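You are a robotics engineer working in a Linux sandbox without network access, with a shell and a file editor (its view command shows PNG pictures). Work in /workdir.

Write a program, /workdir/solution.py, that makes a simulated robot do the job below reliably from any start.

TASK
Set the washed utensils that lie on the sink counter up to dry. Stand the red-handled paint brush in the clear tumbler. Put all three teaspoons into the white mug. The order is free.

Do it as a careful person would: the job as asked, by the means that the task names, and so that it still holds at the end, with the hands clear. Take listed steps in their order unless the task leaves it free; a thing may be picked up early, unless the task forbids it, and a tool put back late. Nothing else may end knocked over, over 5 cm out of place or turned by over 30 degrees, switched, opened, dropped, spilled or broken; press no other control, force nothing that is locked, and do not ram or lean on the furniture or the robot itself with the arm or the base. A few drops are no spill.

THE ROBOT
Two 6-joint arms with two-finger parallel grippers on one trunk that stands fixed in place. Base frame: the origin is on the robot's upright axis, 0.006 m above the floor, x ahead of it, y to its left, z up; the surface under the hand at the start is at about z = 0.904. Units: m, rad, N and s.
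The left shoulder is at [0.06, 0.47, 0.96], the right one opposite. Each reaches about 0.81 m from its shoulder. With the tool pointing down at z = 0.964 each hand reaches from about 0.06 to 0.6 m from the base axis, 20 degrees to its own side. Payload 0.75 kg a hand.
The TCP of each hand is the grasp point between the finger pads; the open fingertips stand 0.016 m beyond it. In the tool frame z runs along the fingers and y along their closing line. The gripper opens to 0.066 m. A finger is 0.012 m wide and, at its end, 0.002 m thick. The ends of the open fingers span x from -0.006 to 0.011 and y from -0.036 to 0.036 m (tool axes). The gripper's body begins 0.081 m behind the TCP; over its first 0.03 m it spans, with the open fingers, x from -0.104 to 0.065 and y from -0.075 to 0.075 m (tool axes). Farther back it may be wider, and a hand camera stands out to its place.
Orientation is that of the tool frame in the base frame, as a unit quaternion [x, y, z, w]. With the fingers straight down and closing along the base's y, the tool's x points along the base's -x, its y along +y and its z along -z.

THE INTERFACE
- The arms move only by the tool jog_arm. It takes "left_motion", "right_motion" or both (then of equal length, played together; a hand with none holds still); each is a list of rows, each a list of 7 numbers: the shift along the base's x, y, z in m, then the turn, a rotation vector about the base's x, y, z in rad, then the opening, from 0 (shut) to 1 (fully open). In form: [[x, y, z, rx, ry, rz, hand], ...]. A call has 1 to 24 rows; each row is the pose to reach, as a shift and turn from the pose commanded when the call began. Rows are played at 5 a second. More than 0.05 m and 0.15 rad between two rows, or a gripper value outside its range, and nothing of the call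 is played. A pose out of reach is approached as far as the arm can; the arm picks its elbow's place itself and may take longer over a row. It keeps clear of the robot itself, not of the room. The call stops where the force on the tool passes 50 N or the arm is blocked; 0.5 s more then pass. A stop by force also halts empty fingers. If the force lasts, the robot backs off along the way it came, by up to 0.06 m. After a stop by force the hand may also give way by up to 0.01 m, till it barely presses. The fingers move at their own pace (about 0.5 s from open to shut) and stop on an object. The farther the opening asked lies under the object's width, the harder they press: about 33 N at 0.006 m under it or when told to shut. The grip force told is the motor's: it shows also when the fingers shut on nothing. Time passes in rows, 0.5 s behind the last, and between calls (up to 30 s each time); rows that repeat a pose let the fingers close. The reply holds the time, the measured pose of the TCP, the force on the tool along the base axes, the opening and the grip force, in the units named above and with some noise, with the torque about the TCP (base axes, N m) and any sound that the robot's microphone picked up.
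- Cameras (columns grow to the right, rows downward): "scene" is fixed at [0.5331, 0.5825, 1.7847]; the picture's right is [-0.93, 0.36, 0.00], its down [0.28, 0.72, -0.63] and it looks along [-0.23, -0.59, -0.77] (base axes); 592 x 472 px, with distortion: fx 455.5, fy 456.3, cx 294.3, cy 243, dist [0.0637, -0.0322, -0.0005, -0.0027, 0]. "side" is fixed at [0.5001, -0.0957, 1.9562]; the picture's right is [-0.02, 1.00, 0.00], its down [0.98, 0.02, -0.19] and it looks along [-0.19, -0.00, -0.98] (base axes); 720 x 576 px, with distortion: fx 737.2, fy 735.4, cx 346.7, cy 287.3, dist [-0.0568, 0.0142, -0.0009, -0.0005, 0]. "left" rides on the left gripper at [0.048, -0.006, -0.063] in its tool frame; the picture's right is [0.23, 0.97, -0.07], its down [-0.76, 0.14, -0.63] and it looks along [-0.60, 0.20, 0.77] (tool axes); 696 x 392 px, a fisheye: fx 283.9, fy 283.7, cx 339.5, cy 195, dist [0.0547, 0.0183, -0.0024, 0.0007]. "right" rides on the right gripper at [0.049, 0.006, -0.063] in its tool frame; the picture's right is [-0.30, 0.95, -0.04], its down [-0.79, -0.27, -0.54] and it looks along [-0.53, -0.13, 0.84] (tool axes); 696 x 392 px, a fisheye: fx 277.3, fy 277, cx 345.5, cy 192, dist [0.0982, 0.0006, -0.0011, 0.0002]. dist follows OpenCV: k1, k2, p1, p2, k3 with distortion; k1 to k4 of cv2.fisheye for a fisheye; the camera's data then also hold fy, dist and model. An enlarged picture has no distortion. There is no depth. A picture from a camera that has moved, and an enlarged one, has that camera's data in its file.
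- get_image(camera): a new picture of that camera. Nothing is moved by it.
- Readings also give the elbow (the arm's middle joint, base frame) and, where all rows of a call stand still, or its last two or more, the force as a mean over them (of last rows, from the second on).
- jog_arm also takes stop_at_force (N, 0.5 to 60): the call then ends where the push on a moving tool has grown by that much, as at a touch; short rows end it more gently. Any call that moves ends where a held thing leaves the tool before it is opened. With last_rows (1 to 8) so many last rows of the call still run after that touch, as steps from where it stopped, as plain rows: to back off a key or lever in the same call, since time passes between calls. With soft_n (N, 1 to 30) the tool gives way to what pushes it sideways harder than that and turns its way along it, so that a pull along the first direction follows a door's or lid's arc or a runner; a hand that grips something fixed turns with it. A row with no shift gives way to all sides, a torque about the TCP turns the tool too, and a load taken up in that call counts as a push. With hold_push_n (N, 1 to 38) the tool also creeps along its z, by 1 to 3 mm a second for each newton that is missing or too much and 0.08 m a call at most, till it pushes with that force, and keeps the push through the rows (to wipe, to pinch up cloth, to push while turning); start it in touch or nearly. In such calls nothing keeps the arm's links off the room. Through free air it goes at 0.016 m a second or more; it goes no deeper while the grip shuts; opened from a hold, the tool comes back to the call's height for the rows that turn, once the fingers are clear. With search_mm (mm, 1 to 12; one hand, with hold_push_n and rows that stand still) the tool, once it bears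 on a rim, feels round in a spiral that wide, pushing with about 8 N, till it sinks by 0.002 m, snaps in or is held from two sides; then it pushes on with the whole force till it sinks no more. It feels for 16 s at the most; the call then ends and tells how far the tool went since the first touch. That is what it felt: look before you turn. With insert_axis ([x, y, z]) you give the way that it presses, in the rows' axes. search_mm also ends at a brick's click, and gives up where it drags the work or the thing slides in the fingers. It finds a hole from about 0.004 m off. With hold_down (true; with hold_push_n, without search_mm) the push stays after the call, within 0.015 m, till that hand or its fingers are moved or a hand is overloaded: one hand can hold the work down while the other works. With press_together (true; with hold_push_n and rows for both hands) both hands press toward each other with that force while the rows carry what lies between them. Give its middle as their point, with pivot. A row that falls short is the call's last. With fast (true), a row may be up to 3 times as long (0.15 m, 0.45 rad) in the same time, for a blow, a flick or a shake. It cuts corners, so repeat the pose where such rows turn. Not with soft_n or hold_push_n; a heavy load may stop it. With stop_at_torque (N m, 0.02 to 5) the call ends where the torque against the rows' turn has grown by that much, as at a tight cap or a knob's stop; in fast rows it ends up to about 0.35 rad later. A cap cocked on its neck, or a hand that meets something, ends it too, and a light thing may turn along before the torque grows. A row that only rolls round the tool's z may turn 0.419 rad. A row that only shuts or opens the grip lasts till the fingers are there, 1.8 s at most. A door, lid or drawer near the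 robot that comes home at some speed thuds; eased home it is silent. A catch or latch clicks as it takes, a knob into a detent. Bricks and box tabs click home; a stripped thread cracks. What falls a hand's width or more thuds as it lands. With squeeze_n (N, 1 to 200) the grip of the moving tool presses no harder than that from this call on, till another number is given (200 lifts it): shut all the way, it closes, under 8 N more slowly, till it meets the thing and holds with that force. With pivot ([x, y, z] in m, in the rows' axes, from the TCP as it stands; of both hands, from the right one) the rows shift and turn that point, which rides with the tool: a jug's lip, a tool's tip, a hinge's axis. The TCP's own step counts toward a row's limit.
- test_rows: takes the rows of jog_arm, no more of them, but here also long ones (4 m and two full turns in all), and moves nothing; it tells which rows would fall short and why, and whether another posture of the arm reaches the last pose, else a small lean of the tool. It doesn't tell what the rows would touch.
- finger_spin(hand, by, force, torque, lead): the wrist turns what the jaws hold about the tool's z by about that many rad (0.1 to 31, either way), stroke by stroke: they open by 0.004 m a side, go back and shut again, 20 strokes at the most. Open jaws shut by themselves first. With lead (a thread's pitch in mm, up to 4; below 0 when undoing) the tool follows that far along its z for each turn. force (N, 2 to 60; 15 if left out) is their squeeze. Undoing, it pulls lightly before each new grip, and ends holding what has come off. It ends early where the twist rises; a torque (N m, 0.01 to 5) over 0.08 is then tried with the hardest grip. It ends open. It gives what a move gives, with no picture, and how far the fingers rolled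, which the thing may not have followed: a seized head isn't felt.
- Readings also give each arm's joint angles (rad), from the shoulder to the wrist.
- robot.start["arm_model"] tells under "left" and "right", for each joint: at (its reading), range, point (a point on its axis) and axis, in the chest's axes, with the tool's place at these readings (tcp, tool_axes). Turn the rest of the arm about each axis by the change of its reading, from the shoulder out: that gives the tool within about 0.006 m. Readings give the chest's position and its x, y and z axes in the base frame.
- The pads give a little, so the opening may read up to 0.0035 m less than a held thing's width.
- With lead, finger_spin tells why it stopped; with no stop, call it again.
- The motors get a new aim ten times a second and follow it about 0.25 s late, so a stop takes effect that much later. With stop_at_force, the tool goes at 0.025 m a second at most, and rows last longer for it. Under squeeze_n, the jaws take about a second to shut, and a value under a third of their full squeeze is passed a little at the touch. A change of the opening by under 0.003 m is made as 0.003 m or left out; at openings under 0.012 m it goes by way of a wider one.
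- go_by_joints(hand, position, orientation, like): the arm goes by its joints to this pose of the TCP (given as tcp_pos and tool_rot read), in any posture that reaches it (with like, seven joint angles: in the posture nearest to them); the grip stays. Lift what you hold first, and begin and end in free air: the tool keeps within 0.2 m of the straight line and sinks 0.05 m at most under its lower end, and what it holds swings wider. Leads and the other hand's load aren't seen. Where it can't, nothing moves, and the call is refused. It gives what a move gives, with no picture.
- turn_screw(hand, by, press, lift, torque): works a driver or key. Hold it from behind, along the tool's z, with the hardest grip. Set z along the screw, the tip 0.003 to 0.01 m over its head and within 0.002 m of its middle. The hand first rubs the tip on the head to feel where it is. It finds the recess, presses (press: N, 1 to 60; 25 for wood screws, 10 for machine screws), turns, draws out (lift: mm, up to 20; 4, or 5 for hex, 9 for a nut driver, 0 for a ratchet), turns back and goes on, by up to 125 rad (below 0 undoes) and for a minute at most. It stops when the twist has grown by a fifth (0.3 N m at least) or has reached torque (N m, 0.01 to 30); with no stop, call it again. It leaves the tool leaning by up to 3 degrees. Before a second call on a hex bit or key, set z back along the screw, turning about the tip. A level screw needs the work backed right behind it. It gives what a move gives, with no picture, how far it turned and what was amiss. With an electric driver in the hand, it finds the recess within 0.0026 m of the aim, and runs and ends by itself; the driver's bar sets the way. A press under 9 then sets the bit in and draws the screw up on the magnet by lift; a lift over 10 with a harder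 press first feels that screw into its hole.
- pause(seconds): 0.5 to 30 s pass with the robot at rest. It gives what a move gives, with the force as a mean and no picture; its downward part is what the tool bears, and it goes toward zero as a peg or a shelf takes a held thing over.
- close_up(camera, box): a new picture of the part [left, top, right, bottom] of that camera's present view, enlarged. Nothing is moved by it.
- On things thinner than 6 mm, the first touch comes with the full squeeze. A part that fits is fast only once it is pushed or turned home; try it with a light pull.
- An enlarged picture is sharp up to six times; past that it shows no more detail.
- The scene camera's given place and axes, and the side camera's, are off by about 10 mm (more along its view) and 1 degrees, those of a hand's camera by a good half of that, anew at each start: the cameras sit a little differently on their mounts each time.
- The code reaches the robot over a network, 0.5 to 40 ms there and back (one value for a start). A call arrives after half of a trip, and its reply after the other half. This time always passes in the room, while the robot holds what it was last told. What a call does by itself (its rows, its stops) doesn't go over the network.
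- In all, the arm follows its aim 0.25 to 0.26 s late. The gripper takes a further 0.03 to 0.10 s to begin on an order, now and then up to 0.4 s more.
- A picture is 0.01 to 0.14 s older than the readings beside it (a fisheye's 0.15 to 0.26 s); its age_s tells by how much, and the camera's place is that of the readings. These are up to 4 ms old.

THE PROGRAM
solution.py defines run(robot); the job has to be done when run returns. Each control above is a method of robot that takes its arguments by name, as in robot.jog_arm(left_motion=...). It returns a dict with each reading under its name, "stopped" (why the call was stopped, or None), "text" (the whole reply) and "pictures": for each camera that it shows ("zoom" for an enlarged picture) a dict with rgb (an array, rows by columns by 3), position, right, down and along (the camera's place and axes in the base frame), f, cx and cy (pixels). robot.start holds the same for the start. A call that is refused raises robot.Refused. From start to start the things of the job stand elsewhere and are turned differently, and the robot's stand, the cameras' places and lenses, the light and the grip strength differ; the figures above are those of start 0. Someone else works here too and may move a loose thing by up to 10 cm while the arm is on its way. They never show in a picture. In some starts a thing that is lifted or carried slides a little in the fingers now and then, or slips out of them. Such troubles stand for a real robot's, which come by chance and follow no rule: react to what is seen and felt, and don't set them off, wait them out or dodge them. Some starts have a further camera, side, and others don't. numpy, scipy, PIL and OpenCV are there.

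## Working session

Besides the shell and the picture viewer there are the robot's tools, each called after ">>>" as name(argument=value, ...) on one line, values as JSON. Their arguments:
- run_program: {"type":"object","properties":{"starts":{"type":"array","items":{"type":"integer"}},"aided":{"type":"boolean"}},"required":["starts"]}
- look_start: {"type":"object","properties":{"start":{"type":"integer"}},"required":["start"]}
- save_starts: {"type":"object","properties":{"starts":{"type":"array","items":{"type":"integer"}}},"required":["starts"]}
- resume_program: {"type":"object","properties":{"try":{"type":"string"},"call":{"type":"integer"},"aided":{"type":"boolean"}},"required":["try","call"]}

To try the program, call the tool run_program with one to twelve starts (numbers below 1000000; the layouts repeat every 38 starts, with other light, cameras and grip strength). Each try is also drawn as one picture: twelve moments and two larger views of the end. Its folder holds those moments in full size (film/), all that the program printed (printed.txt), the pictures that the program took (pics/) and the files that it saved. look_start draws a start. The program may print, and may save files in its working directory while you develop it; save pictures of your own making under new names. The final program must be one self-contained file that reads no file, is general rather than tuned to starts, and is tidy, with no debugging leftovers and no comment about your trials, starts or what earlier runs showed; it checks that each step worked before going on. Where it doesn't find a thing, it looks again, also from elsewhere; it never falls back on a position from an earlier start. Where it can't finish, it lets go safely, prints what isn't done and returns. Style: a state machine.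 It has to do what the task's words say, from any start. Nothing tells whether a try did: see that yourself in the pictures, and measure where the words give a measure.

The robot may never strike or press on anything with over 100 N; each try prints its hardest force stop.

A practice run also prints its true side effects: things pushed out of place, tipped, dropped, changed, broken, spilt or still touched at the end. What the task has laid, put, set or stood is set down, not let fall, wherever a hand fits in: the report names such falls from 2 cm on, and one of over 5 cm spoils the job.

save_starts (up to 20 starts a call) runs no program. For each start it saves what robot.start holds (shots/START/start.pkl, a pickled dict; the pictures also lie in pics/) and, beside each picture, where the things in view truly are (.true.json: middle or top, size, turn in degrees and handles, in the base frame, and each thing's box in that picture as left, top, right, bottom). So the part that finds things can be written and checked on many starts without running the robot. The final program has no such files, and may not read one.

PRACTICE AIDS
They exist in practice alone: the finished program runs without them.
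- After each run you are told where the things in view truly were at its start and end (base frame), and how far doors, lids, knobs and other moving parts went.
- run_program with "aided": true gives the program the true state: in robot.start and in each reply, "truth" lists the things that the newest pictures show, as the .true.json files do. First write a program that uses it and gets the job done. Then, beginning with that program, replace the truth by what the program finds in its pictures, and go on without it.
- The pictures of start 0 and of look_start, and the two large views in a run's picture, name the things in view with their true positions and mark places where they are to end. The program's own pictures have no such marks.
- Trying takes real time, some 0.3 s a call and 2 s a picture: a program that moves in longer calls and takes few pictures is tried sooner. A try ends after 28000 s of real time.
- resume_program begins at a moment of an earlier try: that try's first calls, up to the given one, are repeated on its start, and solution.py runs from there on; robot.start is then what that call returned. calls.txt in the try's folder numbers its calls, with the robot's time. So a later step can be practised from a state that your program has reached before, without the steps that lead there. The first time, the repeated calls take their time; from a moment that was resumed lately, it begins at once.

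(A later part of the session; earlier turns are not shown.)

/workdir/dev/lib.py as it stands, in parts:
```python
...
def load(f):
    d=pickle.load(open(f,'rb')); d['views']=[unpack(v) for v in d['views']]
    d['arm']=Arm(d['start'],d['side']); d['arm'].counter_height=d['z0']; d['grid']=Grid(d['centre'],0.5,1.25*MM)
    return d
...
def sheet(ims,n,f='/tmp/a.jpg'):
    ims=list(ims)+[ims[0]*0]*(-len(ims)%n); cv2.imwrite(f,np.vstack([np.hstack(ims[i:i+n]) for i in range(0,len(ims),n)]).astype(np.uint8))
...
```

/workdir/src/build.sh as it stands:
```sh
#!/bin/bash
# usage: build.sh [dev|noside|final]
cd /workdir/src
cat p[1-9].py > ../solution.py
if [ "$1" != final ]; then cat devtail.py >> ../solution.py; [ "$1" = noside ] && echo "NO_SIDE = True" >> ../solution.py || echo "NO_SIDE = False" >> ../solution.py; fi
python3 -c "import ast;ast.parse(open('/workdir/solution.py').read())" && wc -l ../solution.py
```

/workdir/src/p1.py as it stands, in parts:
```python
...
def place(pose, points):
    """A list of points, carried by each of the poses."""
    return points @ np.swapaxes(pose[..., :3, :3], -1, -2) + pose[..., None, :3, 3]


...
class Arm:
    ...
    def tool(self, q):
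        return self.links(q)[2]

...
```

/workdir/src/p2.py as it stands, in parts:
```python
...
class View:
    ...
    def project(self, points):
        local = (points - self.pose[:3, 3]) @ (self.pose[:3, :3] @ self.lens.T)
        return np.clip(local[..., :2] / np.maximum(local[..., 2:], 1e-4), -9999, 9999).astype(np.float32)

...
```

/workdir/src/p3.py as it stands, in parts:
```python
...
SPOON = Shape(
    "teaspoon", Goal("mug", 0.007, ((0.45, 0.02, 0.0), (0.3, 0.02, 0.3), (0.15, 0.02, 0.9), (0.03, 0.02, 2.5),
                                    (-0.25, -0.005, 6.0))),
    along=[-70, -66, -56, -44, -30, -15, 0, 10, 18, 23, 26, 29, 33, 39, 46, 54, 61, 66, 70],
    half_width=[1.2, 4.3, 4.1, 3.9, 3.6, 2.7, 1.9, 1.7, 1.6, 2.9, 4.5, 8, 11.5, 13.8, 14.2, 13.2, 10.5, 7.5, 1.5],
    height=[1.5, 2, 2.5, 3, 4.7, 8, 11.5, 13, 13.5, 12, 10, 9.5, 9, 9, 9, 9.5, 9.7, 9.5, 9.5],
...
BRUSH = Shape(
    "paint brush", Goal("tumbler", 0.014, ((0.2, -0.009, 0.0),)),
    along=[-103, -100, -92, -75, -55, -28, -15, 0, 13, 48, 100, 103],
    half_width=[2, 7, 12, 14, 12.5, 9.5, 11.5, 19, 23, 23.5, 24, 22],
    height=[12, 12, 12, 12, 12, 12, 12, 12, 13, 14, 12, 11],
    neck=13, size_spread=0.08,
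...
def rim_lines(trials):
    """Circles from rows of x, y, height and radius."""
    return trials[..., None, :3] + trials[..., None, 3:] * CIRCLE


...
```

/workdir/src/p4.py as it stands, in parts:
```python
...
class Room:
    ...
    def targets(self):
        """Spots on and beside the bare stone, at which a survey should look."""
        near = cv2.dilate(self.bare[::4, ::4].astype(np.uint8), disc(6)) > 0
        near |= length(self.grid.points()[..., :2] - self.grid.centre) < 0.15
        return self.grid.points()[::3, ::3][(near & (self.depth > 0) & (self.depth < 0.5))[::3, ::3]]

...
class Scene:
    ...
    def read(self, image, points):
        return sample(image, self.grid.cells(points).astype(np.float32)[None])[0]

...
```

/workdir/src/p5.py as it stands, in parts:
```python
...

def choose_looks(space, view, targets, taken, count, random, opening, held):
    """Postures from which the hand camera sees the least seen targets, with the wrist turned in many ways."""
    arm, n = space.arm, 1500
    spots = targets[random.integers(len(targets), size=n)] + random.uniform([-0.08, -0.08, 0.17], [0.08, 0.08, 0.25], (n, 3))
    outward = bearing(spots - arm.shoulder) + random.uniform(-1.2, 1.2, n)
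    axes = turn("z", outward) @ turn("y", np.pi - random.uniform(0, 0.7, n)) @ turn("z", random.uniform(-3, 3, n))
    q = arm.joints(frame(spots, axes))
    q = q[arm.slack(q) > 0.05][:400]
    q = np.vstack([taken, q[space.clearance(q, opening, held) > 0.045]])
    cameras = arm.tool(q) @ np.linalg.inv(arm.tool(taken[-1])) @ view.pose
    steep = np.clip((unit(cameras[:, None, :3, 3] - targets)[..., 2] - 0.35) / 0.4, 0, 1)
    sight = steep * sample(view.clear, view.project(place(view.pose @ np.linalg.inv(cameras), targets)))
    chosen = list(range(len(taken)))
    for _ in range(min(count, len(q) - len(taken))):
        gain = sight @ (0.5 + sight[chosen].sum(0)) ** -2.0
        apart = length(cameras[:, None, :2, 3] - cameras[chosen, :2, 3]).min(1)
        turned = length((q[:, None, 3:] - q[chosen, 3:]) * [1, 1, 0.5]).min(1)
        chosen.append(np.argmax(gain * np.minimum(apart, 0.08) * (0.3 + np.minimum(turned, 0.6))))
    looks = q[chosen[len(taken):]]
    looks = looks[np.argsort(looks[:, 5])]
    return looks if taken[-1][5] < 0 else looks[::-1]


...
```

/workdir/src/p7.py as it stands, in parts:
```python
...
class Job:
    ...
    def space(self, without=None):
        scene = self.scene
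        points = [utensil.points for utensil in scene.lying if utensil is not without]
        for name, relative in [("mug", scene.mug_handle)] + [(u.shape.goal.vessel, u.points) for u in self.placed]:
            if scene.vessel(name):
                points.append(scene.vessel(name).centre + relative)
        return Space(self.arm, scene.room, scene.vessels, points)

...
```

```bash
cd /workdir && cat src/p6.py src/p7.py src/devtail.py
```

```text
# ---------------------------------------------------------------- moving and looking

FAST, CARRYING, SLOW, CREEP = 0.2, 0.12, 0.06, 0.025    # speeds of the TCP


class Halted(Exception):
    """A move was stopped before its end."""


class Hand:
    """Drives one arm along joint paths, making up for its sag and friction."""

    FRICTION = np.array([0.002, 0.016, 0.003, 0.004, 0.004, 0.004])
    ROWS_PER_CALL = 24
    ROW_TIME = 0.2

    def __init__(self, robot, arm, calibration):
        self.robot, self.arm, self.calibration = robot, arm, calibration
        self.readings = robot.start
        self.command = self.q - calibration.offsets
        self.last_sense = np.zeros(6)
        self.asked_opening = FULL_OPENING

    @property
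    def q(self):
        return self.arm.joints(self.arm.from_base(tool_pose(self.readings, self.arm.side))) + self.calibration.offsets

    @property
    def tool(self):
        return self.arm.tool(self.q)

    @property
    def opening(self):
        return self.readings[self.arm.side + "_opening"]

    def play(self, commands, openings):
        for first in range(0, len(commands), self.ROWS_PER_CALL):
            part = slice(first, first + self.ROWS_PER_CALL)
            origin, tools, lead = self.arm.tool(self.command), self.arm.tool(commands[part]), self.command - self.q
            turns = Rotation.from_matrix(tools[:, :3, :3] @ origin[:3, :3].T).as_rotvec()
            rows = np.c_[tools[:, :3, 3] - origin[:3, 3], turns, np.clip(openings[part] / FULL_OPENING, 0, 1)]
            self.readings = self.robot.jog_arm(**{self.arm.side + "_motion": rows.tolist()})
            self.command, self.asked_opening = commands[part][-1], openings[part][-1]
            if self.readings["stopped"] or "out of reach" in self.readings["text"]:
                self.command = self.q + lead
                raise Halted(self.readings["stopped"] or "out of reach")

    def follow(self, path, speed, opening=None):
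        path = subdivide([self.q, *path], 0.005)
        senses = [self.last_sense]
        for change in np.diff(path, axis=0):
            senses.append(np.clip(senses[-1] + change / 0.004, -1, 1))
        commands = self.command + path - path[0] + self.FRICTION * (senses - self.last_sense)
        self.last_sense = senses[-1]
        tools = self.arm.tool(commands)
        turns = Rotation.from_matrix(tools[:, :3, :3])
        rows = np.r_[0, np.cumsum(np.max([length(np.diff(tools[:, :3, 3], axis=0)) / (speed * self.ROW_TIME),
                                          (turns[1:] * turns[:-1].inv()).magnitude() / 0.135,
                                          np.abs(np.diff(commands, axis=0)).max(1) / 0.15], 0))]
        eased = np.cumsum([0.5] + [1.0] * int(rows[-1]) + [0.5, 0.0])
        commands = np.stack([np.interp(eased / eased[-1] * rows[-1], rows, column) for column in commands.T], -1)
        self.play(commands, np.full(len(commands), self.asked_opening if opening is None else opening))

    def glide(self, tool, speed, tolerance=np.inf):
        """Goes straight to a tool pose near by, and corrects what is left beyond the tolerance."""
        for _ in range(3):
            path = straight(self.arm, self.q, self.arm.joints(tool))
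            self.follow(np.clip(path, self.arm.low - 0.05, self.arm.high + 0.05), speed)
            if length(self.tool[:3, 3] - tool[:3, 3]) < tolerance:
                break

    def tip_height(self, tool):
        return place(tool, np.vstack(finger_points(self.opening)))[:, 2].min()

    def touch_down(self, tool):
        """Brings the hand to a pose on the counter, so that the fingertips just rest there."""
        tool = frame(-self.tip_height(tool) * UP) @ tool
        self.glide(backed_off(tool, 0.028), SLOW)
        self.glide(backed_off(tool, 0.012), SLOW, 0.005)
        self.glide(tool, CREEP)
        self.rest_fingertips()

    def rest_fingertips(self):
        for _ in range(3):
            height = self.tip_height(self.tool)
            if height > 0.0007:
                self.glide(frame(-(height + 0.0005) * UP) @ self.tool, CREEP)

    def set_fingers(self, opening, seconds):
        ramp = np.linspace(self.asked_opening, opening, int(seconds / self.ROW_TIME) + 1)[1:]
        self.play(np.tile(self.command, (len(ramp) + 2, 1)), np.r_[ramp, opening, opening])


def hand_picture(robot, side):
    """An enlarged picture of the part of the hand camera's view that lies ahead of the fingers."""
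    data = robot.start["pictures"][side]
    box = [data["cx"] - 0.8 * data["f"], 0, data["cx"] + 0.8 * data["f"], data["cy"] + 0.2 * data["f"]]
    return robot.close_up(camera=side, box=[int(v) for v in box])["pictures"]["zoom"]


class Eyes:
    """Takes calibrated views, with the robot's own parts left out."""

    def __init__(self, robot, hand):
        self.robot, self.hand, self.calibration = robot, hand, hand.calibration

    def from_hand(self):
        view = View(self.hand.arm.side, hand_picture(self.robot, self.hand.arm.side))
        self.calibration.enter(view)
        for finger in zip(finger_points(self.hand.opening - 0.003), finger_points(self.hand.opening + 0.004)):
            view.hide(place(self.hand.tool, np.vstack(finger)))
        return view

    def from_room(self, centre, radius):
        """A view of the circle from each fixed camera that has it in sight."""
        views = []
        elbow, wrist, tool = self.hand.arm.links(self.hand.q)
        for camera in self.calibration.cameras[1:]:
            whole = View(camera, self.robot.start["pictures"][camera])
            pixels = np.clip(whole.project(centre + radius * CIRCLE), 0, whole.rgb.shape[1::-1])
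            if np.ptp(pixels, axis=0).min() > 30:
                box = [int(v) for v in (*pixels.min(0), *pixels.max(0))]
                view = View(camera, self.robot.close_up(camera=camera, box=box)["pictures"]["zoom"])
                self.calibration.enter(view)
                view.hide(place(tool, hand_points(self.hand.opening)))
                view.hide(np.vstack([joint + box_points(*[(-35, 35)] * 3) for joint in (elbow, wrist)]))
                views.append(view)
        return views


# ---------------------------------------------------------------- the job

class State(Enum):
    LOCATE = auto()     # find the work and choose the arm
    SURVEY = auto()     # look the counter over from several places
    CHOOSE = auto()     # take stock, and plan for the next utensil
    APPROACH = auto()   # go over it and see that it is still there
    GRASP = auto()      # take it, lift it and see that it came along
    CARRY = auto()      # bring it over its vessel
    INSERT = auto()     # lower it to the bottom, looking on the way
    RELEASE = auto()    # let go and draw back
    SET_DOWN = auto()   # lay it on the counter, for a better grasp or to give up
    RECOVER = auto()    # get clear after a stopped move
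    FINISH = auto()


class Job:
    MOST_STEPS = 60
    MOST_TRIES_AT_A_SPOT = 4
    MOST_IDLE_SURVEYS = 3

    def __init__(self, robot):
        self.robot, self.random = robot, np.random.default_rng(0)
        self.fixed_cameras = [name for name in ("scene", "side") if name in robot.start["pictures"]]
        self.spots = None
        self.arm = self.calibration = self.hand = self.eyes = self.home = self.centre = self.scene = None
        self.target = self.held = self.grasp = self.regrasp = self.way_in = None
        self.placed, self.tried, self.idle_surveys = [], [], 0

    def run(self):
        state = State.LOCATE
        for _ in range(self.MOST_STEPS):
            state = self.step(state)
            if state is State.FINISH:
                break
        if self.held:
            self.step(State.SET_DOWN)
        self.step(State.FINISH)
        print("Not done: " + "; ".join(self.left_to_do()) if self.left_to_do() else "Done.")

    def step(self, state):
        try:
            return getattr(self, "do_" + state.name.lower())()
        except (Halted, self.robot.Refused):
            return State.RECOVER

    # ---- what is known

    def count_placed(self, shape):
        return sum(utensil.shape is shape for utensil in self.placed)

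    def left_to_do(self):
        missing = [(shape, count - self.count_placed(shape)) for shape, count in ((SPOON, SPOON_COUNT), (BRUSH, 1))]
        return [f"{count} x {shape.name} not in the {shape.goal.vessel}" for shape, count in missing if count > 0]

    def space(self, without=None):
        scene = self.scene
        points = [utensil.points for utensil in scene.lying if utensil is not without]
        for name, relative in [("mug", scene.mug_handle)] + [(u.shape.goal.vessel, u.points) for u in self.placed]:
            if scene.vessel(name):
                points.append(scene.vessel(name).centre + relative)
        return Space(self.arm, scene.room, scene.vessels, points)

    def insertion(self, utensil, grasps):
        """Spoons that are already in the mug take up room at its bottom."""
        rise = 0.003 + 0.005 * self.count_placed(utensil.shape)
        return plan_insertion(self.space(utensil), utensil, grasps, self.scene.vessel(utensil.shape.goal.vessel), rise)

    def travel(self, space, goal):
        path = find_route(space, self.hand.q, goal, self.hand.opening, self.held)
        if path is not None:
            self.hand.follow(path, CARRYING if self.held else FAST)
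        return path is not None

    def check_held(self, view):
        """Updates the held utensil's place in the fingers, or finds it gone."""
        seen, score = fit_held(view, self.hand.tool, self.held)
        log('held', dump(self, [view], 'held', held=(seen.shape.name, seen.pose, seen.size, self.held.pose)), f'score {score:.2f} open {self.hand.opening:.4f} tip', (place(seen.pose, seen.end(self.grasp.grip.lower_end)[None]) - place(self.held.pose, seen.end(self.grasp.grip.lower_end)[None]))[0] * 1e3)
        self.held = seen if score > 0.35 or self.hand.opening > 0.002 else None
        return self.held is not None

    # ---- the states

    def do_locate(self):
        start = self.robot.start
        if self.spots is None:
            self.spots = red_spots([View(name, start["pictures"][name]) for name in self.fixed_cameras]
                                   + [View(side, hand_picture(self.robot, side)) for side in ("left", "right")])
        if not self.spots:
            return State.FINISH
        self.centre, self.scene = self.spots.pop(0), None
        self.arm = Arm(start, min(("left", "right"), key=lambda side: length(self.centre - start[side + "_tcp_pos"])))
        self.calibration = Calibration(start, self.arm, self.fixed_cameras)
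        self.hand = Hand(self.robot, self.arm, self.calibration)
        self.eyes, self.home = Eyes(self.robot, self.hand), self.hand.q
        return State.SURVEY

    def do_survey(self):
        first = self.scene is None
        if not self.held and self.hand.asked_opening < FULL_OPENING:
            self.hand.set_fingers(FULL_OPENING, 0.2)
        views = self.eyes.from_room(self.centre, 0.42 if first else 0.33) + [self.eyes.from_hand()]
        taken, space = [self.hand.q], None if first else self.space()
        for count in (0, 5, 5) if first else (7,):
            for q in choose_looks(space, views[-1], taken, count, self.random, self.hand.opening, self.held):
                if self.travel(space, q):
                    views.append(self.eyes.from_hand())
                    taken.append(self.hand.q)
            grid = Grid(self.centre, 0.5, 1.25 * MM)
            self.calibration.improve(views, grid, first)
            space = Space(self.arm, Room(views, grid, self.arm.shoulder), [])
            self.centre = space.room.targets().mean(0)
        self.scene = Scene(views, space.room, SPOON_COUNT - self.count_placed(SPOON))
        log('survey', dump(self, views), [(u.shape.name, u.pose[:2, 3]) for u in self.scene.lying], [(v.name, v.rim) for v in self.scene.vessels], self.calibration.values[:10])
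        return State.CARRY if self.held else State.CHOOSE

    def do_choose(self):
        for shape in (SPOON, BRUSH):
            if not self.scene.vessel(shape.goal.vessel):
                continue
            plans = [plan for utensil in self.scene.lying if utensil.shape is shape for plan in self.plans_for(utensil)]
            log('plans', [(round(p[0], 1), p[1].pose[:2, 3], desc(p[2]), p[3] and desc(p[3])) for p in plans])
            if plans:
                _, self.target, self.grasp, self.regrasp = min(plans, key=lambda plan: plan[0])
                self.tried.append(self.target.pose[:3, 3])
                return State.APPROACH
        self.idle_surveys += 1
        return State.SURVEY if self.left_to_do() and self.idle_surveys <= self.MOST_IDLE_SURVEYS else State.FINISH

    def plans_for(self, utensil):
        """Plans as (cost, utensil, grasp, regrasp): straight into the vessel, or by way of a better place."""
        tries = sum(length(utensil.pose[:3, 3] - spot) < 0.02 for spot in self.tried)
        options = grasp_options(utensil, True)
        ideal = self.insertion(utensil, options) if tries < self.MOST_TRIES_AT_A_SPOT else None
        if ideal:
            space = self.space(utensil)
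            direct = self.insertion(utensil, workable(space, utensil, options))
            if direct:
                yield direct[0] + 5 * tries, utensil, direct[1], None
            moves = workable(space, utensil, grasp_options(utensil, False))
            if moves:
                move = min(moves, key=lambda grasp: grasp.cost)
                yield ideal[0] + move.cost + 2.0 + 5 * tries, utensil, move, ideal[1]

    def do_approach(self):
        hover = backed_off(self.target.pose @ self.grasp.tool, HOVER)
        self.hand.set_fingers(self.grasp.opening, 0.2)
        if not self.travel(self.space(), self.arm.joints(hover)):
            return State.SURVEY
        view = self.eyes.from_hand()
        seen, score = fit_lying([view], self.target, 0.006)
        log('hover', dump(self, [view], 'hover', lying=(seen.shape.name, seen.pose, seen.size), rims=[v.rim for v in self.scene.vessels]), f'score {score:.2f}', (seen.pose - self.target.pose)[:3, 3] * 1e3)
        if score < 0.3:
            return State.SURVEY
        self.target.pose = seen.pose
        return State.GRASP

    def do_grasp(self):
        hand, tool = self.hand, self.target.pose @ self.grasp.tool
        hand.touch_down(tool)
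        hand.set_fingers(self.grasp.width + 0.007, 0.4)
        hand.rest_fingertips()
        hand.set_fingers(0.0, 0.6)
        log('shut', hand.opening, 'tip', hand.tip_height(hand.tool), 'off', (np.linalg.inv(tool) @ hand.tool)[:3, 3] * 1e3)
        self.scene.lying.remove(self.target)
        self.held = replace(self.target, pose=np.linalg.inv(self.grasp.tool))
        hand.glide(backed_off(tool, 0.035), SLOW)
        if not self.check_held(self.eyes.from_hand()):
            return State.RECOVER
        return State.SET_DOWN if self.regrasp else State.CARRY

    def do_carry(self):
        if not self.scene.vessel(self.held.shape.goal.vessel):
            return State.SET_DOWN
        plan = self.insertion(self.held, [replace(self.grasp, tool=np.linalg.inv(self.held.pose))])
        log('carry', plan and (plan[0], plan[2][-1][:3, 0]))
        if not plan or not self.travel(self.space(), self.arm.joints(plan[2][0] @ plan[1].tool)):
            return State.SET_DOWN
        self.way_in = plan[2]
        return State.INSERT

    def do_insert(self):
        vessel = self.scene.vessel(self.held.shape.goal.vessel)
        for pose in (*self.way_in[[1, 3, 4]], None):
            views = [self.eyes.from_hand()] + self.eyes.from_room(vessel.rim[:3], 0.14)
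            if not self.check_held(views[0]):
                return State.RECOVER
            log('rim', dump(self, views, 'rim', rim=vessel.rim, held=(self.held.shape.name, self.held.pose, self.held.size)), [((x - vessel.rim)[:2] * 1e3, round(s, 2)) for x, s in [fit_outline([v], rim_lines, vessel.rim, [0.004, 0.004, 0, 0.001]) for v in views]])
            if pose is not None:
                self.hand.glide(pose @ np.linalg.inv(self.held.pose), SLOW, 0.004)
        return State.RELEASE

    def do_release(self):
        hand, held = self.hand, self.held
        foot = self.scene.vessel(held.shape.goal.vessel).centre
        hand.set_fingers(self.grasp.width + RELEASE_GAP, 1.0)
        self.placed.append(replace(held, pose=frame(-foot) @ hand.tool @ held.pose))
        self.held = None
        log('released', dump(self, [self.eyes.from_hand()], 'released'))
        hand.glide(frame(0.015 * UP) @ backed_off(hand.tool, 0.075), SLOW)
        return State.SURVEY

    def do_set_down(self):
        hand, space = self.hand, self.space()
        tool = plan_set_down(space, self.held, self.grasp, self.regrasp, hand.q)
        if tool is not None and self.travel(space, self.arm.joints(backed_off(tool, 0.035))):
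            hand.touch_down(tool)
        hand.set_fingers(self.grasp.width + RELEASE_GAP, 0.6)
        self.held = None
        hand.glide(backed_off(hand.tool, HOVER), SLOW)
        return State.SURVEY

    def do_recover(self):
        hand = self.hand
        hand.glide(backed_off(hand.tool, 0.03), SLOW)
        if self.held:
            self.check_held(self.eyes.from_hand())
        return State.SURVEY

    def do_finish(self):
        if self.scene:
            self.travel(self.space(), self.home)
        return State.FINISH


def run(robot):
    Job(robot).run()


# ======== development only ========
import pickle, time, signal, traceback
np.set_printoptions(precision=3, suppress=True, linewidth=200)
_T0 = time.time(); _LOG = []; _N = [0]
def log(*a):
    with open('log.txt', 'a') as f: print(f'{time.time()-_T0:5.0f}', *a, file=f)
def pack(v):
    return dict(camera=v.camera, lens=v.lens, told=v.told, pose=v.pose, clear=cv2.imencode('.png', v.clear.astype(np.uint8))[1], rgb=cv2.imencode('.png', v.rgb)[1])
def dump(job, views, name='survey', **more):
    _N[0] += 1
    start = {k: v for k, v in job.robot.start.items() if k != 'pictures'}
    pickle.dump(dict(views=[pack(v) for v in views], start=start, side=job.arm.side, z0=job.arm.counter_height, centre=job.centre, values=job.calibration.values,
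                     q=job.hand.q, opening=job.hand.opening, truth=job.robot.truth, **more), open(f'{_N[0]:03d}_{name}.pkl', 'wb'))
    return _N[0]
class Watch:
    def __init__(self, robot):
        self.r, self.start, self.Refused, self.n = robot, robot.start, robot.Refused, 0
        self.truth = self.start.get('truth')
        if NO_SIDE: self.start['pictures'].pop('side', None)
    def __getattr__(self, name):
        def call(**kw):
            self.n += 1
            if self.n > 900 or time.time() - _T0 > 3000: raise SystemExit('watchdog')
            r = getattr(self.r, name)(**kw); self.truth = r.get('truth')
            if r.get('stopped') or 'sound' in r['text'] or 'reach' in r['text']: log('CALL', self.n, name, r['text'][:400].replace('\n', ' | '))
            return r
        return call
_follow = Hand.follow
def _f(self, path, speed, opening=None):
    _follow(self, path, speed, opening); g = self.arm.tool(np.array(path[-1]))
    log('  move', self.robot.n, 't', self.readings.get('clock'), 'to', g[:3, 3], 'err', ((self.tool[:3, 3] - g[:3, 3]) * 1e3).round(1), 'dq', ((self.q - path[-1]) * 1e3).round().astype(int), 's', self.last_sense[1].round(1), 'F', self.readings[self.arm.side + '_force'])
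Hand.follow = _f
def desc(g):
    z = g.tool[:3, 2]
    return f"{g.grip.at*1e3:.0f},{np.degrees(np.arcsin(z[0]*g.grip.lower_end)):.0f},{np.degrees(np.arctan2(z[1],-z[2])):.0f}"
_step = Job.step; _SEQ = []
def _s(self, state):
    log('STATE', state.name, self.robot.n); _SEQ.append(state.name[:3].lower())
    return _step(self, state)
Job.step = _s
_run = run
def run(robot):
    try: signal.alarm(3300)
    except Exception as e: print('no alarm', e)
    _run(Watch(robot))
    print(' '.join(_SEQ).replace('sur cho app gra car ins rel', 'IN').replace('sur cho app gra set', 'MOVE'))
    print('real time', round(time.time() - _T0), 'cpu', round(time.process_time()))
```

```bash
cd /workdir && cat dev/lib.py && cat dev/t11.py && cat dev/t8.py && ls dev runs && ls /tmp/scene*.pkl
```

```text
import pickle,time,sys,glob
exec(''.join(open(f).read() for f in sorted(glob.glob('/workdir/src/p[1-9].py'))))
np.set_printoptions(precision=3,suppress=True,linewidth=200)
def unpack(d):
    L=d['lens']; T=d['told']
    v=View(d['camera'],dict(rgb=cv2.imdecode(d['rgb'],1),f=L[0,0],cx=L[0,2],cy=L[1,2],position=T[:3,3],right=T[:3,0],down=T[:3,1],along=T[:3,2]))
    v.pose=d['pose']; v.clear=cv2.imdecode(d['clear'],0).astype(np.float32); v.edges*=v.clear[...,None]
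    return v
def load(f):
    d=pickle.load(open(f,'rb')); d['views']=[unpack(v) for v in d['views']]
    d['arm']=Arm(d['start'],d['side']); d['arm'].counter_height=d['z0']; d['grid']=Grid(d['centre'],0.5,1.25*MM)
    return d
def col(x,n=300): return cv2.resize(cv2.applyColorMap((np.clip(x,0,1)*255).astype(np.uint8),cv2.COLORMAP_TURBO),(n,n),interpolation=cv2.INTER_NEAREST)
def sheet(ims,n,f='/tmp/a.jpg'):
    ims=list(ims)+[ims[0]*0]*(-len(ims)%n); cv2.imwrite(f,np.vstack([np.hstack(ims[i:i+n]) for i in range(0,len(ims),n)]).astype(np.uint8))
SURVEYS=sorted(glob.glob('/workdir/runs/00[78]_start*/001_survey.pkl'),key=lambda f:int(f.split('start')[1].split('/')[0]))
def tag(f): return f.split('start')[1].split('/')[0]
from lib import *
import lib
def desc(g):
    z = g.tool[:3, 2]
    return f"{g.grip.at*1e3:.0f},{np.degrees(np.arcsin(z[0]*g.grip.lower_end)):.0f},{np.degrees(np.arctan2(z[1],-z[2])):.0f}"
lib.log=lambda *a:None; lib.desc=desc
class R: start={'pictures':{}}
for s in sys.argv[1:]:
    j=Job(R); j.arm,j.scene,q=pickle.load(open(f'/tmp/scene{s}.pkl','rb')); o=s; t0=time.time()
    for u in j.scene.lying: u.shape=SPOON if u.shape.name=='teaspoon' else BRUSH
    for it in range(9):
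        if j.do_choose() is not State.APPROACH: break
        u,g=j.target,j.grasp; o+=f' | {u.shape.name[0]}({desc(g)})'
        def go(T,op,held):
            global q,o
            q1=j.arm.joints(T); p=find_route(j.space(),q,q1,op,held); q=q1
            if p is None: o+=' NOROUTE'
        go(backed_off(u.pose@g.tool,HOVER),g.opening,None)
        j.scene.lying.remove(u); held=replace(u,pose=np.linalg.inv(g.tool)); q=j.arm.joints(backed_off(u.pose@g.tool,0.035))
        if j.regrasp:
            T=plan_set_down(j.space(),held,g,j.regrasp,q); go(backed_off(T,0.035),g.width,held); u.pose=T@held.pose; j.scene.lying.append(u); o+=f' move'
        else:
            c,_,P=j.insertion(held,[g]); go(P[0]@g.tool,g.width,held); o+=f' in {c:.1f}'
            q=j.arm.joints(frame(0.015*UP)@backed_off(P[-1]@g.tool,0.075))
    print(o,'LEFT',len(j.scene.lying),f'{time.time()-t0:.0f}s')
from lib import *
import lib
lib.DEBUG=D=[]
for f in SURVEYS:
    d=load(f); views=d['views']; D.clear(); T=d['start']['truth']
    if len(sys.argv)>1: views=views[:1]+views[6:]
    t=time.time(); R=Room(views,d['grid'],d['arm'].shoulder); S=Scene(views,R,3)
    def nm(u): return 'S' if min(length(t['centre'][:2]-u.pose[:2,3]) for t in T if t['name']=='teaspoon')<0.025 else '-'
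    h=S.mug_handle.mean(0); e=(np.degrees(np.arctan2(h[1],h[0]))-[t for t in T if 'mug' in t['name']][0]['yaw']+180)%360-180
    sink=R.grid.points()[R.heights==0.1].mean(0)[1]-R.grid.centre[1]
    print(f'{tag(f):>2} {time.time()-t:.0f}s h{e:.0f} sink{sink:.1f}',''.join(v.name[0] for v in S.vessels),len(S.lying),' '.join(x if isinstance(x,str) else nm(x[0])+x[1] for x in D))
    if len(sys.argv)==1: S.views=S.edges=None; R.agreement=None; pickle.dump((d['arm'],S,d['q']),open(f'/tmp/scene{tag(f)}.pkl','wb'))
dev:
an1.py
an2.py
an3.py
an4.py
an5.py
an6.py
an7.py
an8.py
an9.py
base0.py
collect1.py
collect2.py
lib.py
reg0.py
t.py
t1.py
t10.py
t11.py
t2.py
t3.py
t4.py
t5.py
t6.py
t7.py
t8.py
t9.py

runs:
003_start0
004_start0
004_start1
004_start3
004_start5
005_start2
005_start7
006_start2
006_start7
007_start16
007_start3
008_start1
008_start12
008_start19
008_start21
008_start22
008_start23
008_start26
008_start36
008_start7
008_start8
/tmp/scene1.pkl
/tmp/scene12.pkl
/tmp/scene16.pkl
/tmp/scene19.pkl
/tmp/scene21.pkl
/tmp/scene22.pkl
/tmp/scene23.pkl
/tmp/scene26.pkl
/tmp/scene3.pkl
/tmp/scene36.pkl
/tmp/scene7.pkl
/tmp/scene8.pkl
```

View /workdir/start0/pics/000_side.png

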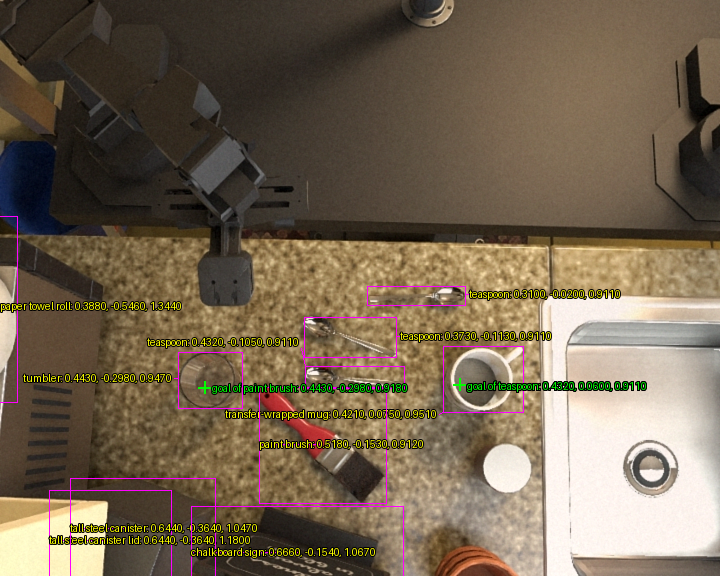

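```bash
cd /workdir && python3 - <<'E'
s=open('src/p5.py').read()
s=s.replace("def choose_looks(space, view, targets, taken, count, random, opening, held):","def choose_looks(space, view, taken, count, random, opening, held):")
s=s.replace("    arm, n = space.arm, 1500\n","    arm, targets, n = space.arm, space.room.targets(), 1500\n")
open('src/p5.py','w').write(s)
s=open('src/p7.py').read()
s=s.replace("""            for q in choose_looks(space, views[-1], taken, count, self.random, self.hand.opening, self.held):
""","""            for q in choose_looks(space, views[-1], taken, count, self.random, self.hand.opening, self.held) if count else []:
""")
open('src/p7.py','w').write(s)
E
src/build.sh dev
```

```text
1374 ../solution.py
```

>>> run_program(starts=[0,21,26], aided=true)

```text
start 0: the program ran to its end; ended at 671 s after 421 calls; force stops 1, the hardest at 61 N; side effects: blank mug was pushed out of place; picture: runs/009_start0/film.png
truly, at the start (base frame, m): teaspoon middle [0.373, -0.113, 0.911], turned -108.0 degrees; transfer-wrapped mug middle [0.421, 0.075, 0.951], turned 128.0 degrees; teaspoon middle [0.432, -0.105, 0.911], turned -95.0 degrees; teaspoon middle [0.31, -0.02, 0.911], turned 93.0 degrees; paint brush middle [0.518, -0.153, 0.912], turned 51.0 degrees; tumbler middle [0.443, -0.298, 0.947], turned 165.0 degrees; paper towel roll middle [0.388, -0.546, 1.344], turned -180.0 degrees; tall steel canister lid middle [0.644, -0.364, 1.18], turned 163.0 degrees; tap spout middle [0.678, 0.653, 1.176], turned to 0.0 degrees (shut 0.0, open 60.0); tall steel canister middle [0.644, -0.364, 1.047], turned 163.0 degrees; chalkboard sign middle [0.666, -0.154, 1.067], turned -105.0 degrees
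truly, at the end (base frame, m): teaspoon middle [0.39, -0.237, 0.964], turned 56.0 degrees; transfer-wrapped mug middle [0.376, -0.224, 0.951], turned 168.0 degrees; teaspoon middle [0.443, -0.104, 0.911], turned -85.0 degrees; teaspoon middle [0.387, -0.239, 0.967], turned 113.0 degrees; paint brush middle [0.477, -0.293, 1.002], turned 9.0 degrees; tumbler middle [0.444, -0.298, 0.947], turned 165.0 degrees; paper towel roll middle [0.388, -0.546, 1.344], turned -180.0 degrees; tall steel canister lid middle [0.644, -0.364, 1.18], turned 163.0 degrees; tap spout middle [0.678, 0.653, 1.176], turned to 0.0 degrees (shut 0.0, open 60.0); tall steel canister middle [0.644, -0.364, 1.047], turned 163.0 degrees; chalkboard sign middle [0.666, -0.154, 1.067], turned -105.0 degrees
truly, parts that move: tap spout turns from 0 (shut) to 60 (open) degrees: 0 at the start, 0 to 0 on the way, 0 at the end; spoon drawer slides from 0 (shut) to 351 (open) mm: 0 at the start, 0 to 0 on the way, 0 at the end; microwave door turns from 0 (shut) to 100 (open) degrees: 0 at the start, 0 to 0 on the way, 0 at the end; microwave turntable turns from 0 (shut) to 90 (open) degrees: 0 at the start, 0 to 0 on the way, 0 at the end
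Not done: 1 x teaspoon not in the mug
loc IN sur cho app gra car ins rec sur car ins rel rec sur car ins rel MOVE MOVE sur cho app gra car set sur cho IN sur cho sur cho sur cho fin
real time 1228 cpu 142

start 21: the program ran to its end; ended at 411 s after 257 calls; force stops 0; side effects: none; picture: runs/009_start21/film.png
truly, at the start (base frame, m): teaspoon middle [0.478, -0.106, 0.91], turned 108.0 degrees; transfer-wrapped mug middle [0.575, -0.412, 0.95], turned -55.0 degrees; teaspoon middle [0.563, -0.208, 0.91], turned -95.0 degrees; teaspoon middle [0.646, -0.22, 0.91], turned 76.0 degrees; paint brush middle [0.397, -0.295, 0.91], turned 97.0 degrees; tumbler middle [0.546, -0.067, 0.946], turned -172.0 degrees; tap spout middle [0.707, 0.577, 1.175], turned to 0.0 degrees (shut 0.0, open 60.0); tall steel canister lid middle [0.73, -0.419, 1.186], turned 158.0 degrees
truly, at the end (base frame, m): teaspoon middle [0.565, -0.407, 0.967], turned -164.0 degrees; transfer-wrapped mug middle [0.564, -0.423, 0.95], turned -54.0 degrees; teaspoon middle [0.563, -0.414, 0.965], turned -164.0 degrees; teaspoon middle [0.646, -0.22, 0.91], turned 76.0 degrees; paint brush middle [0.576, -0.051, 1.0], turned 30.0 degrees; tumbler middle [0.546, -0.067, 0.946], turned -172.0 degrees; tap spout middle [0.707, 0.577, 1.175], turned to 0.0 degrees (shut 0.0, open 60.0)
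truly, parts that move: tap spout turns from 0 (shut) to 60 (open) degrees: 0 at the start, 0 to 0 on the way, 0 at the end; spoon drawer slides from 0 (shut) to 351 (open) mm: 0 at the start, 0 to 0 on the way, 0 at the end; microwave door turns from 0 (shut) to 100 (open) degrees: 0 at the start, 0 to 0 on the way, 0 at the end; little fan switch turns from -22 (shut) to 22 (open) degrees: -22 at the start, -22 to -22 on the way, -22 at the end; microwave turntable turns from 0 (shut) to 90 (open) degrees: 0 at the start, 0 to 0 on the way, 0 at the end; microwave time dial turns from 0 (shut) to 330 (open) degrees: 0 at the start, 0 to 0 on the way, 0 at the end; microwave stop button slides from 0 (shut) to 2 (open) mm: -0 at the start, -0 to -0 on the way, -0 at the end
Not done: 1 x teaspoon not in the mug
loc IN MOVE IN IN sur cho sur cho sur cho sur cho fin
real time 772 cpu 107

start 26: the program ran to its end; ended at 673 s after 414 calls; force stops 0; side effects: blank mug was pushed out of place; picture: runs/009_start26/film.png
truly, at the start (base frame, m): teaspoon middle [0.398, -0.134, 0.912], turned -86.0 degrees; transfer-wrapped mug middle [0.472, 0.025, 0.952], turned -26.0 degrees; teaspoon middle [0.477, -0.13, 0.912], turned -89.0 degrees; teaspoon middle [0.594, -0.168, 0.912], turned 104.0 degrees; paint brush middle [0.317, -0.139, 0.912], turned -85.0 degrees; tumbler middle [0.443, -0.289, 0.948], turned 100.0 degrees; tall steel canister lid middle [0.62, -0.373, 1.186], turned 173.0 degrees; tall steel canister middle [0.62, -0.373, 1.051], turned 173.0 degrees; tap spout middle [0.711, 0.605, 1.177], turned to 0.0 degrees (shut 0.0, open 60.0)
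truly, at the end (base frame, m): teaspoon middle [0.404, 0.002, 0.969], turned -117.0 degrees; transfer-wrapped mug middle [0.405, -0.007, 0.952], turned -22.0 degrees; teaspoon middle [0.395, 0.001, 0.967], turned -148.0 degrees; teaspoon middle [0.398, 0.02, 0.973], turned -145.0 degrees; paint brush middle [0.323, -0.14, 0.912], turned -85.0 degrees; tumbler middle [0.443, -0.289, 0.948], turned 100.0 degrees; tall steel canister lid middle [0.62, -0.373, 1.186], turned 173.0 degrees; tall steel canister middle [0.62, -0.373, 1.051], turned 173.0 degrees; tap spout middle [0.711, 0.605, 1.177], turned to 0.0 degrees (shut 0.0, open 60.0); spoon drawer middle [0.426, -0.198, 0.749], slid to 0.0397 (shut 0.0, open 0.351)
truly, parts that move: tap spout turns from 0 (shut) to 60 (open) degrees: 0 at the start, 0 to 0 on the way, 0 at the end; spoon drawer slides from 0 (shut) to 351 (open) mm: 39.7 at the start, 39.7 to 39.7 on the way, 39.7 at the end; microwave door turns from 0 (shut) to 100 (open) degrees: 0 at the start, 0 to 0 on the way, 0 at the end
Not done: 1 x teaspoon not in the mug; 1 x paint brush not in the tumbler
loc IN MOVE MOVE IN MOVE sur cho app gra car set sur cho app gra car ins rec sur car set sur cho app gra car ins rec sur rec sur rec sur cho app fin
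real time 1367 cpu 142
```

```bash
cd /workdir && grep -v "  move" runs/009_start21/log.txt | cut -c1-260 | head -90
```

```text
    0 STATE LOCATE 0
    3 STATE SURVEY 2
   79 survey 1 [('paint brush', array([ 0.4  , -0.302])), ('teaspoon', array([ 0.482, -0.112])), ('teaspoon', array([ 0.566, -0.214])), ('teaspoon', array([ 0.65 , -0.226]))] [('jar', array([0.666, 0.021, 0.093, 0.03 ])), ('mug', array([ 0.567, -0.404,  0.095,
   79 STATE CHOOSE 26
   88 plans [(np.float64(3.3), array([ 0.482, -0.112]), '-22,30,0', None), (np.float64(7.1), array([ 0.482, -0.112]), '-12,40,0', '-22,30,0'), (np.float64(5.3), array([ 0.566, -0.214]), '12,10,0', '-22,30,0'), (np.float64(6.6), array([ 0.65 , -0.226]), '12,-20
   88 STATE APPROACH 26
  111 hover 2 score 0.68 [ 0.108 -0.464  0.   ]
  111 STATE GRASP 29
  121 shut 0.0065 tip -0.0016818872186110233 off [-0.834  0.318  1.447]
  126 held 3 score 0.73 open 0.0065 tip [ 1.64   0.615 -3.571]
  126 STATE CARRY 36
  126 carry (np.float64(3.430960721092997), array([-0.289, -0.061, -0.955]))
  135 STATE INSERT 37
  138 held 4 score 0.73 open 0.0064 tip [-2.048 -0.529  2.492]
  138 rim 5 [(array([-3.468, -1.635]), np.float32(0.59)), (array([-0.313,  1.321]), np.float32(0.87)), (array([-0.662, -1.084]), np.float32(0.93))]
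  145 held 6 score 0.72 open 0.0064 tip [-1.14  -0.8    2.396]
  145 rim 7 [(array([-1.606,  0.377]), np.float32(0.87)), (array([-0.381,  1.273]), np.float32(0.83)), (array([-0.126, -0.995]), np.float32(0.94))]
  151 held 8 score 0.51 open 0.0064 tip [-3.013 -4.546 13.502]
  151 rim 9 [(array([-2.202,  0.266]), np.float32(0.85)), (array([-0.346,  1.53 ]), np.float32(0.85)), (array([-0.285, -1.109]), np.float32(0.92))]
  157 held 10 score 0.39 open 0.0064 tip [ 12.517   4.24  -25.308]
  157 rim 11 [(array([-1.411,  0.337]), np.float32(0.85)), (array([-0.335,  1.567]), np.float32(0.8)), (array([1.867, 2.412]), np.float32(0.66))]
  157 STATE RELEASE 52
  162 released 12
  165 STATE SURVEY 55
  215 survey 13 [('paint brush', array([ 0.4  , -0.301])), ('teaspoon', array([ 0.566, -0.214])), ('teaspoon', array([ 0.649, -0.226]))] [('mug', array([ 0.567, -0.404,  0.095,  0.038])), ('jar', array([0.666, 0.022, 0.093, 0.03 ])), ('tumbler', array([ 0.55 ,
  215 STATE CHOOSE 73
  224 plans [(np.float64(9.2), array([ 0.566, -0.214]), '12,10,0', '-12,30,0'), (np.float64(10.6), array([ 0.649, -0.226]), '12,-20,-14', '-12,30,0')]
  224 STATE APPROACH 73
  251 hover 14 score 0.73 [0.735 1.176 0.   ]
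  251 STATE GRASP 77
  261 shut 0.0046 tip -0.0011374080140705498 off [-0.84  -0.763  1.266]
  266 held 15 score 0.60 open 0.0046 tip [-0.088  4.543 -2.855]
  266 STATE SET_DOWN 84
  287 STATE SURVEY 90
  343 survey 16 [('paint brush', array([ 0.4, -0.3])), ('teaspoon', array([ 0.65 , -0.225])), ('teaspoon', array([ 0.472, -0.237]))] [('mug', array([ 0.567, -0.403,  0.095,  0.038])), ('jar', array([0.666, 0.022, 0.093, 0.03 ])), ('tumbler', array([ 0.55 , -0.
  343 STATE CHOOSE 108
  353 plans [(np.float64(10.7), array([ 0.65 , -0.225]), '12,-20,-14', '-12,30,0'), (np.float64(5.4), array([ 0.472, -0.237]), '-22,30,0', None), (np.float64(9.1), array([ 0.472, -0.237]), '12,-0,0', '-12,30,0')]
  353 STATE APPROACH 108
  396 hover 17 score 0.71 [0.461 0.147 0.   ]
  396 STATE GRASP 112
  411 shut 0.0065 tip 0.000219162761718409 off [-0.401  0.201 -0.51 ]
  415 held 18 score 0.68 open 0.0065 tip [ 0.373  0.66  -0.776]
  415 STATE CARRY 119
  415 carry (np.float64(4.942858750322415), array([-0.149,  0.   , -0.989]))
  425 STATE INSERT 120
  427 held 19 score 0.70 open 0.0065 tip [1.019 0.408 3.435]
  427 rim 20 [(array([-1.51 ,  1.346]), np.float32(0.68)), (array([-0.244,  1.003]), np.float32(0.83)), (array([ 0.219, -0.925]), np.float32(0.8))]
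  432 held 21 score 0.70 open 0.0065 tip [-1.29  -0.821 -1.872]
  432 rim 22 [(array([-1.116,  0.643]), np.float32(0.71)), (array([-0.077,  0.975]), np.float32(0.78)), (array([-0.118, -0.914]), np.float32(0.81))]
  439 held 23 score 0.45 open 0.0065 tip [  5.45    1.188 -10.39 ]
  439 rim 24 [(array([-3.818,  1.267]), np.float32(0.82)), (array([-0.485,  0.866]), np.float32(0.8)), (array([ 1.355, -0.387]), np.float32(0.75))]
  452 held 25 score 0.24 open 0.0066 tip [ 1.815  1.446 -2.675]
  452 rim 26 [(array([-4.943, -3.496]), np.float32(0.69)), (array([-5.225, -5.364]), np.float32(0.8)), (array([-5.215, -7.018]), np.float32(0.86))]
  452 STATE RELEASE 137
  457 released 27
  461 STATE SURVEY 140
  503 survey 28 [('paint brush', array([ 0.401, -0.301])), ('teaspoon', array([ 0.65 , -0.226]))] [('jar', array([0.666, 0.023, 0.093, 0.03 ])), ('mug', array([ 0.555, -0.414,  0.095,  0.038])), ('tumbler', array([ 0.55 , -0.072,  0.085,  0.036]))] [ 0.001  0.
  503 STATE CHOOSE 158
  505 plans []
  506 plans [(np.float64(2.4), array([ 0.401, -0.301]), '28,10,-7', None), (np.float64(3.2), array([ 0.401, -0.301]), '28,-0,0', '28,20,0')]
  506 STATE APPROACH 158
  520 hover 29 score 0.82 [-1.378 -1.088  0.   ]
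  520 STATE GRASP 161
  529 shut 0.0469 tip 0.0006460156434299133 off [ 1.375 -0.342 -0.402]
  534 held 30 score 0.75 open 0.0469 tip [-2.7   -0.227  3.607]
  534 STATE CARRY 168
  534 carry (np.float64(2.342637055734522), array([0.181, 0.081, 0.98 ]))
  542 STATE INSERT 169
  545 held 31 score 0.74 open 0.0469 tip [ 1.206  1.578 -1.456]
  545 rim 32 [(array([0., 0.]), np.float32(0.0)), (array([ 0.012, -0.821]), np.float32(0.74)), (array([0., 0.]), np.float32(0.0))]
  551 held 33 score 0.75 open 0.0469 tip [-0.656 -1.746  6.398]
  551 rim 34 [(array([ 5.523, -4.351]), np.float32(0.05)), (array([-0.304, -0.54 ]), np.float32(0.72)), (array([0., 0.]), np.float32(0.0))]
  557 held 35 score 0.71 open 0.0469 tip [-2.677 -0.178 -0.985]
  557 rim 36 [(array([ 2.645, -1.906]), np.float32(0.61)), (array([ 0.534, -1.475]), np.float32(0.76)), (array([0., 0.]), np.float32(0.0))]
  562 held 37 score 0.76 open 0.0469 tip [0.339 0.376 0.581]
  562 rim 38 [(array([ 2.669, -0.511]), np.float32(0.73)), (array([0.598, 1.405]), np.float32(0.73)), (array([0., 0.]), np.float32(0.0))]
  562 STATE RELEASE 184
  566 released 39
  569 STATE SURVEY 187
  616 survey 40 [('teaspoon', array([ 0.65 , -0.226]))] [('mug', array([ 0.555, -0.414,  0.096,  0.038])), ('tumbler', array([ 0.55 , -0.073,  0.086,  0.036]))] [ 0.001  0.    -0.005  0.005 -0.027 -0.016 -0.025  0.004 -0.    -0.005]
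  616 STATE CHOOSE 205
  618 plans []
  618 plans []
  618 STATE SURVEY 205
  664 survey 41 [('teaspoon', array([ 0.65 , -0.225]))] [('mug', array([ 0.555, -0.414,  0.095,  0.038])), ('jar', array([0.666, 0.022, 0.093, 0.029]))] [ 0.001  0.    -0.005  0.005 -0.027 -0.016 -0.025  0.004 -0.    -0.005]
  664 STATE CHOOSE 222
  666 plans []
  666 STATE SURVEY 222
  710 survey 42 [('teaspoon', array([ 0.65 , -0.225]))] [('mug', array([ 0.555, -0.414,  0.096,  0.038])), ('jar', array([0.666, 0.022, 0.093, 0.029])), ('tumbler', array([ 0.55 , -0.072,  0.085,  0.036]))] [ 0.001  0.    -0.004  0.004 -0.027 -0.016 -0.025  0.
  710 STATE CHOOSE 239
```

View /workdir/runs/009_start21/film.png

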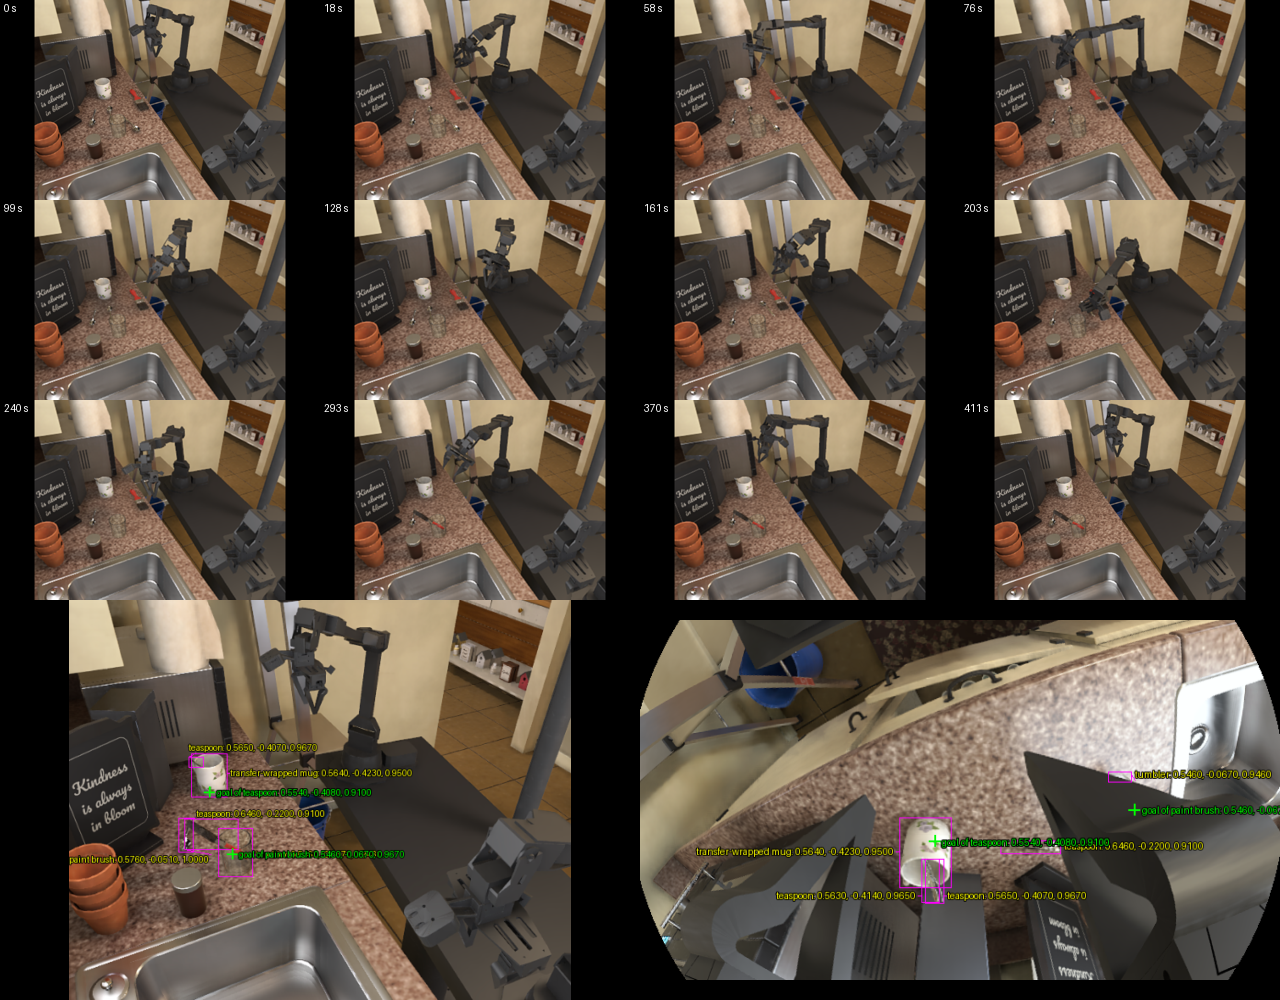

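```bash
cd /workdir/dev && cat > show.py <<'E'
from lib import *
# usage: show.py RUN n[:view] ...   overlays of dumps
run=sys.argv[1]; ims=[]; S=int(__import__('os').environ.get('S',400)); N=int(__import__('os').environ.get('N',4))
SH={'teaspoon':SPOON,'paint brush':BRUSH}
for a in sys.argv[2:]:
    n,_,k=a.partition(':'); f=glob.glob(f'/workdir/runs/{run}/{int(n):03d}_*.pkl')[0]; d=load(f); v=d['views'][int(k or 0)]
    im=v.rgb[...,::-1].copy(); T=d['arm'].tool(d['q'])
    def draw(P,c,r=1):
        for p in v.project(P): cv2.circle(im,(int(round(p[0])),int(round(p[1]))),r,c,-1)
    if d.get('held'): h=d['held']; draw(place(T@h[1],SH[h[0]].points*h[2]),(0,255,0))
    if 'lying' in d: h=d['lying']; draw(place(h[1],SH[h[0]].points*h[2]),(0,255,0))
    for r in d.get('rims',[])+([d['rim']] if 'rim' in d else []): draw(rim_lines(r),(255,0,255),2)
    for P in d.get('lines',[]): draw(P,(0,255,255))
    h,w=im.shape[:2]; m=max(h,w); im=cv2.copyMakeBorder(im,0,m-h,0,m-w,cv2.BORDER_CONSTANT)
    im=cv2.resize(im,(S,S),interpolation=cv2.INTER_AREA); cv2.putText(im,a+' '+f.split('_')[-1][:-4],(4,14),0,0.5,(0,255,255),1); ims.append(im)
sheet(ims,min(N,len(ims)))
E
python3 show.py 009_start21 5 7 9 11 20 22 24 26 27 26:1 26:2 12
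```

```text
(no output)
```

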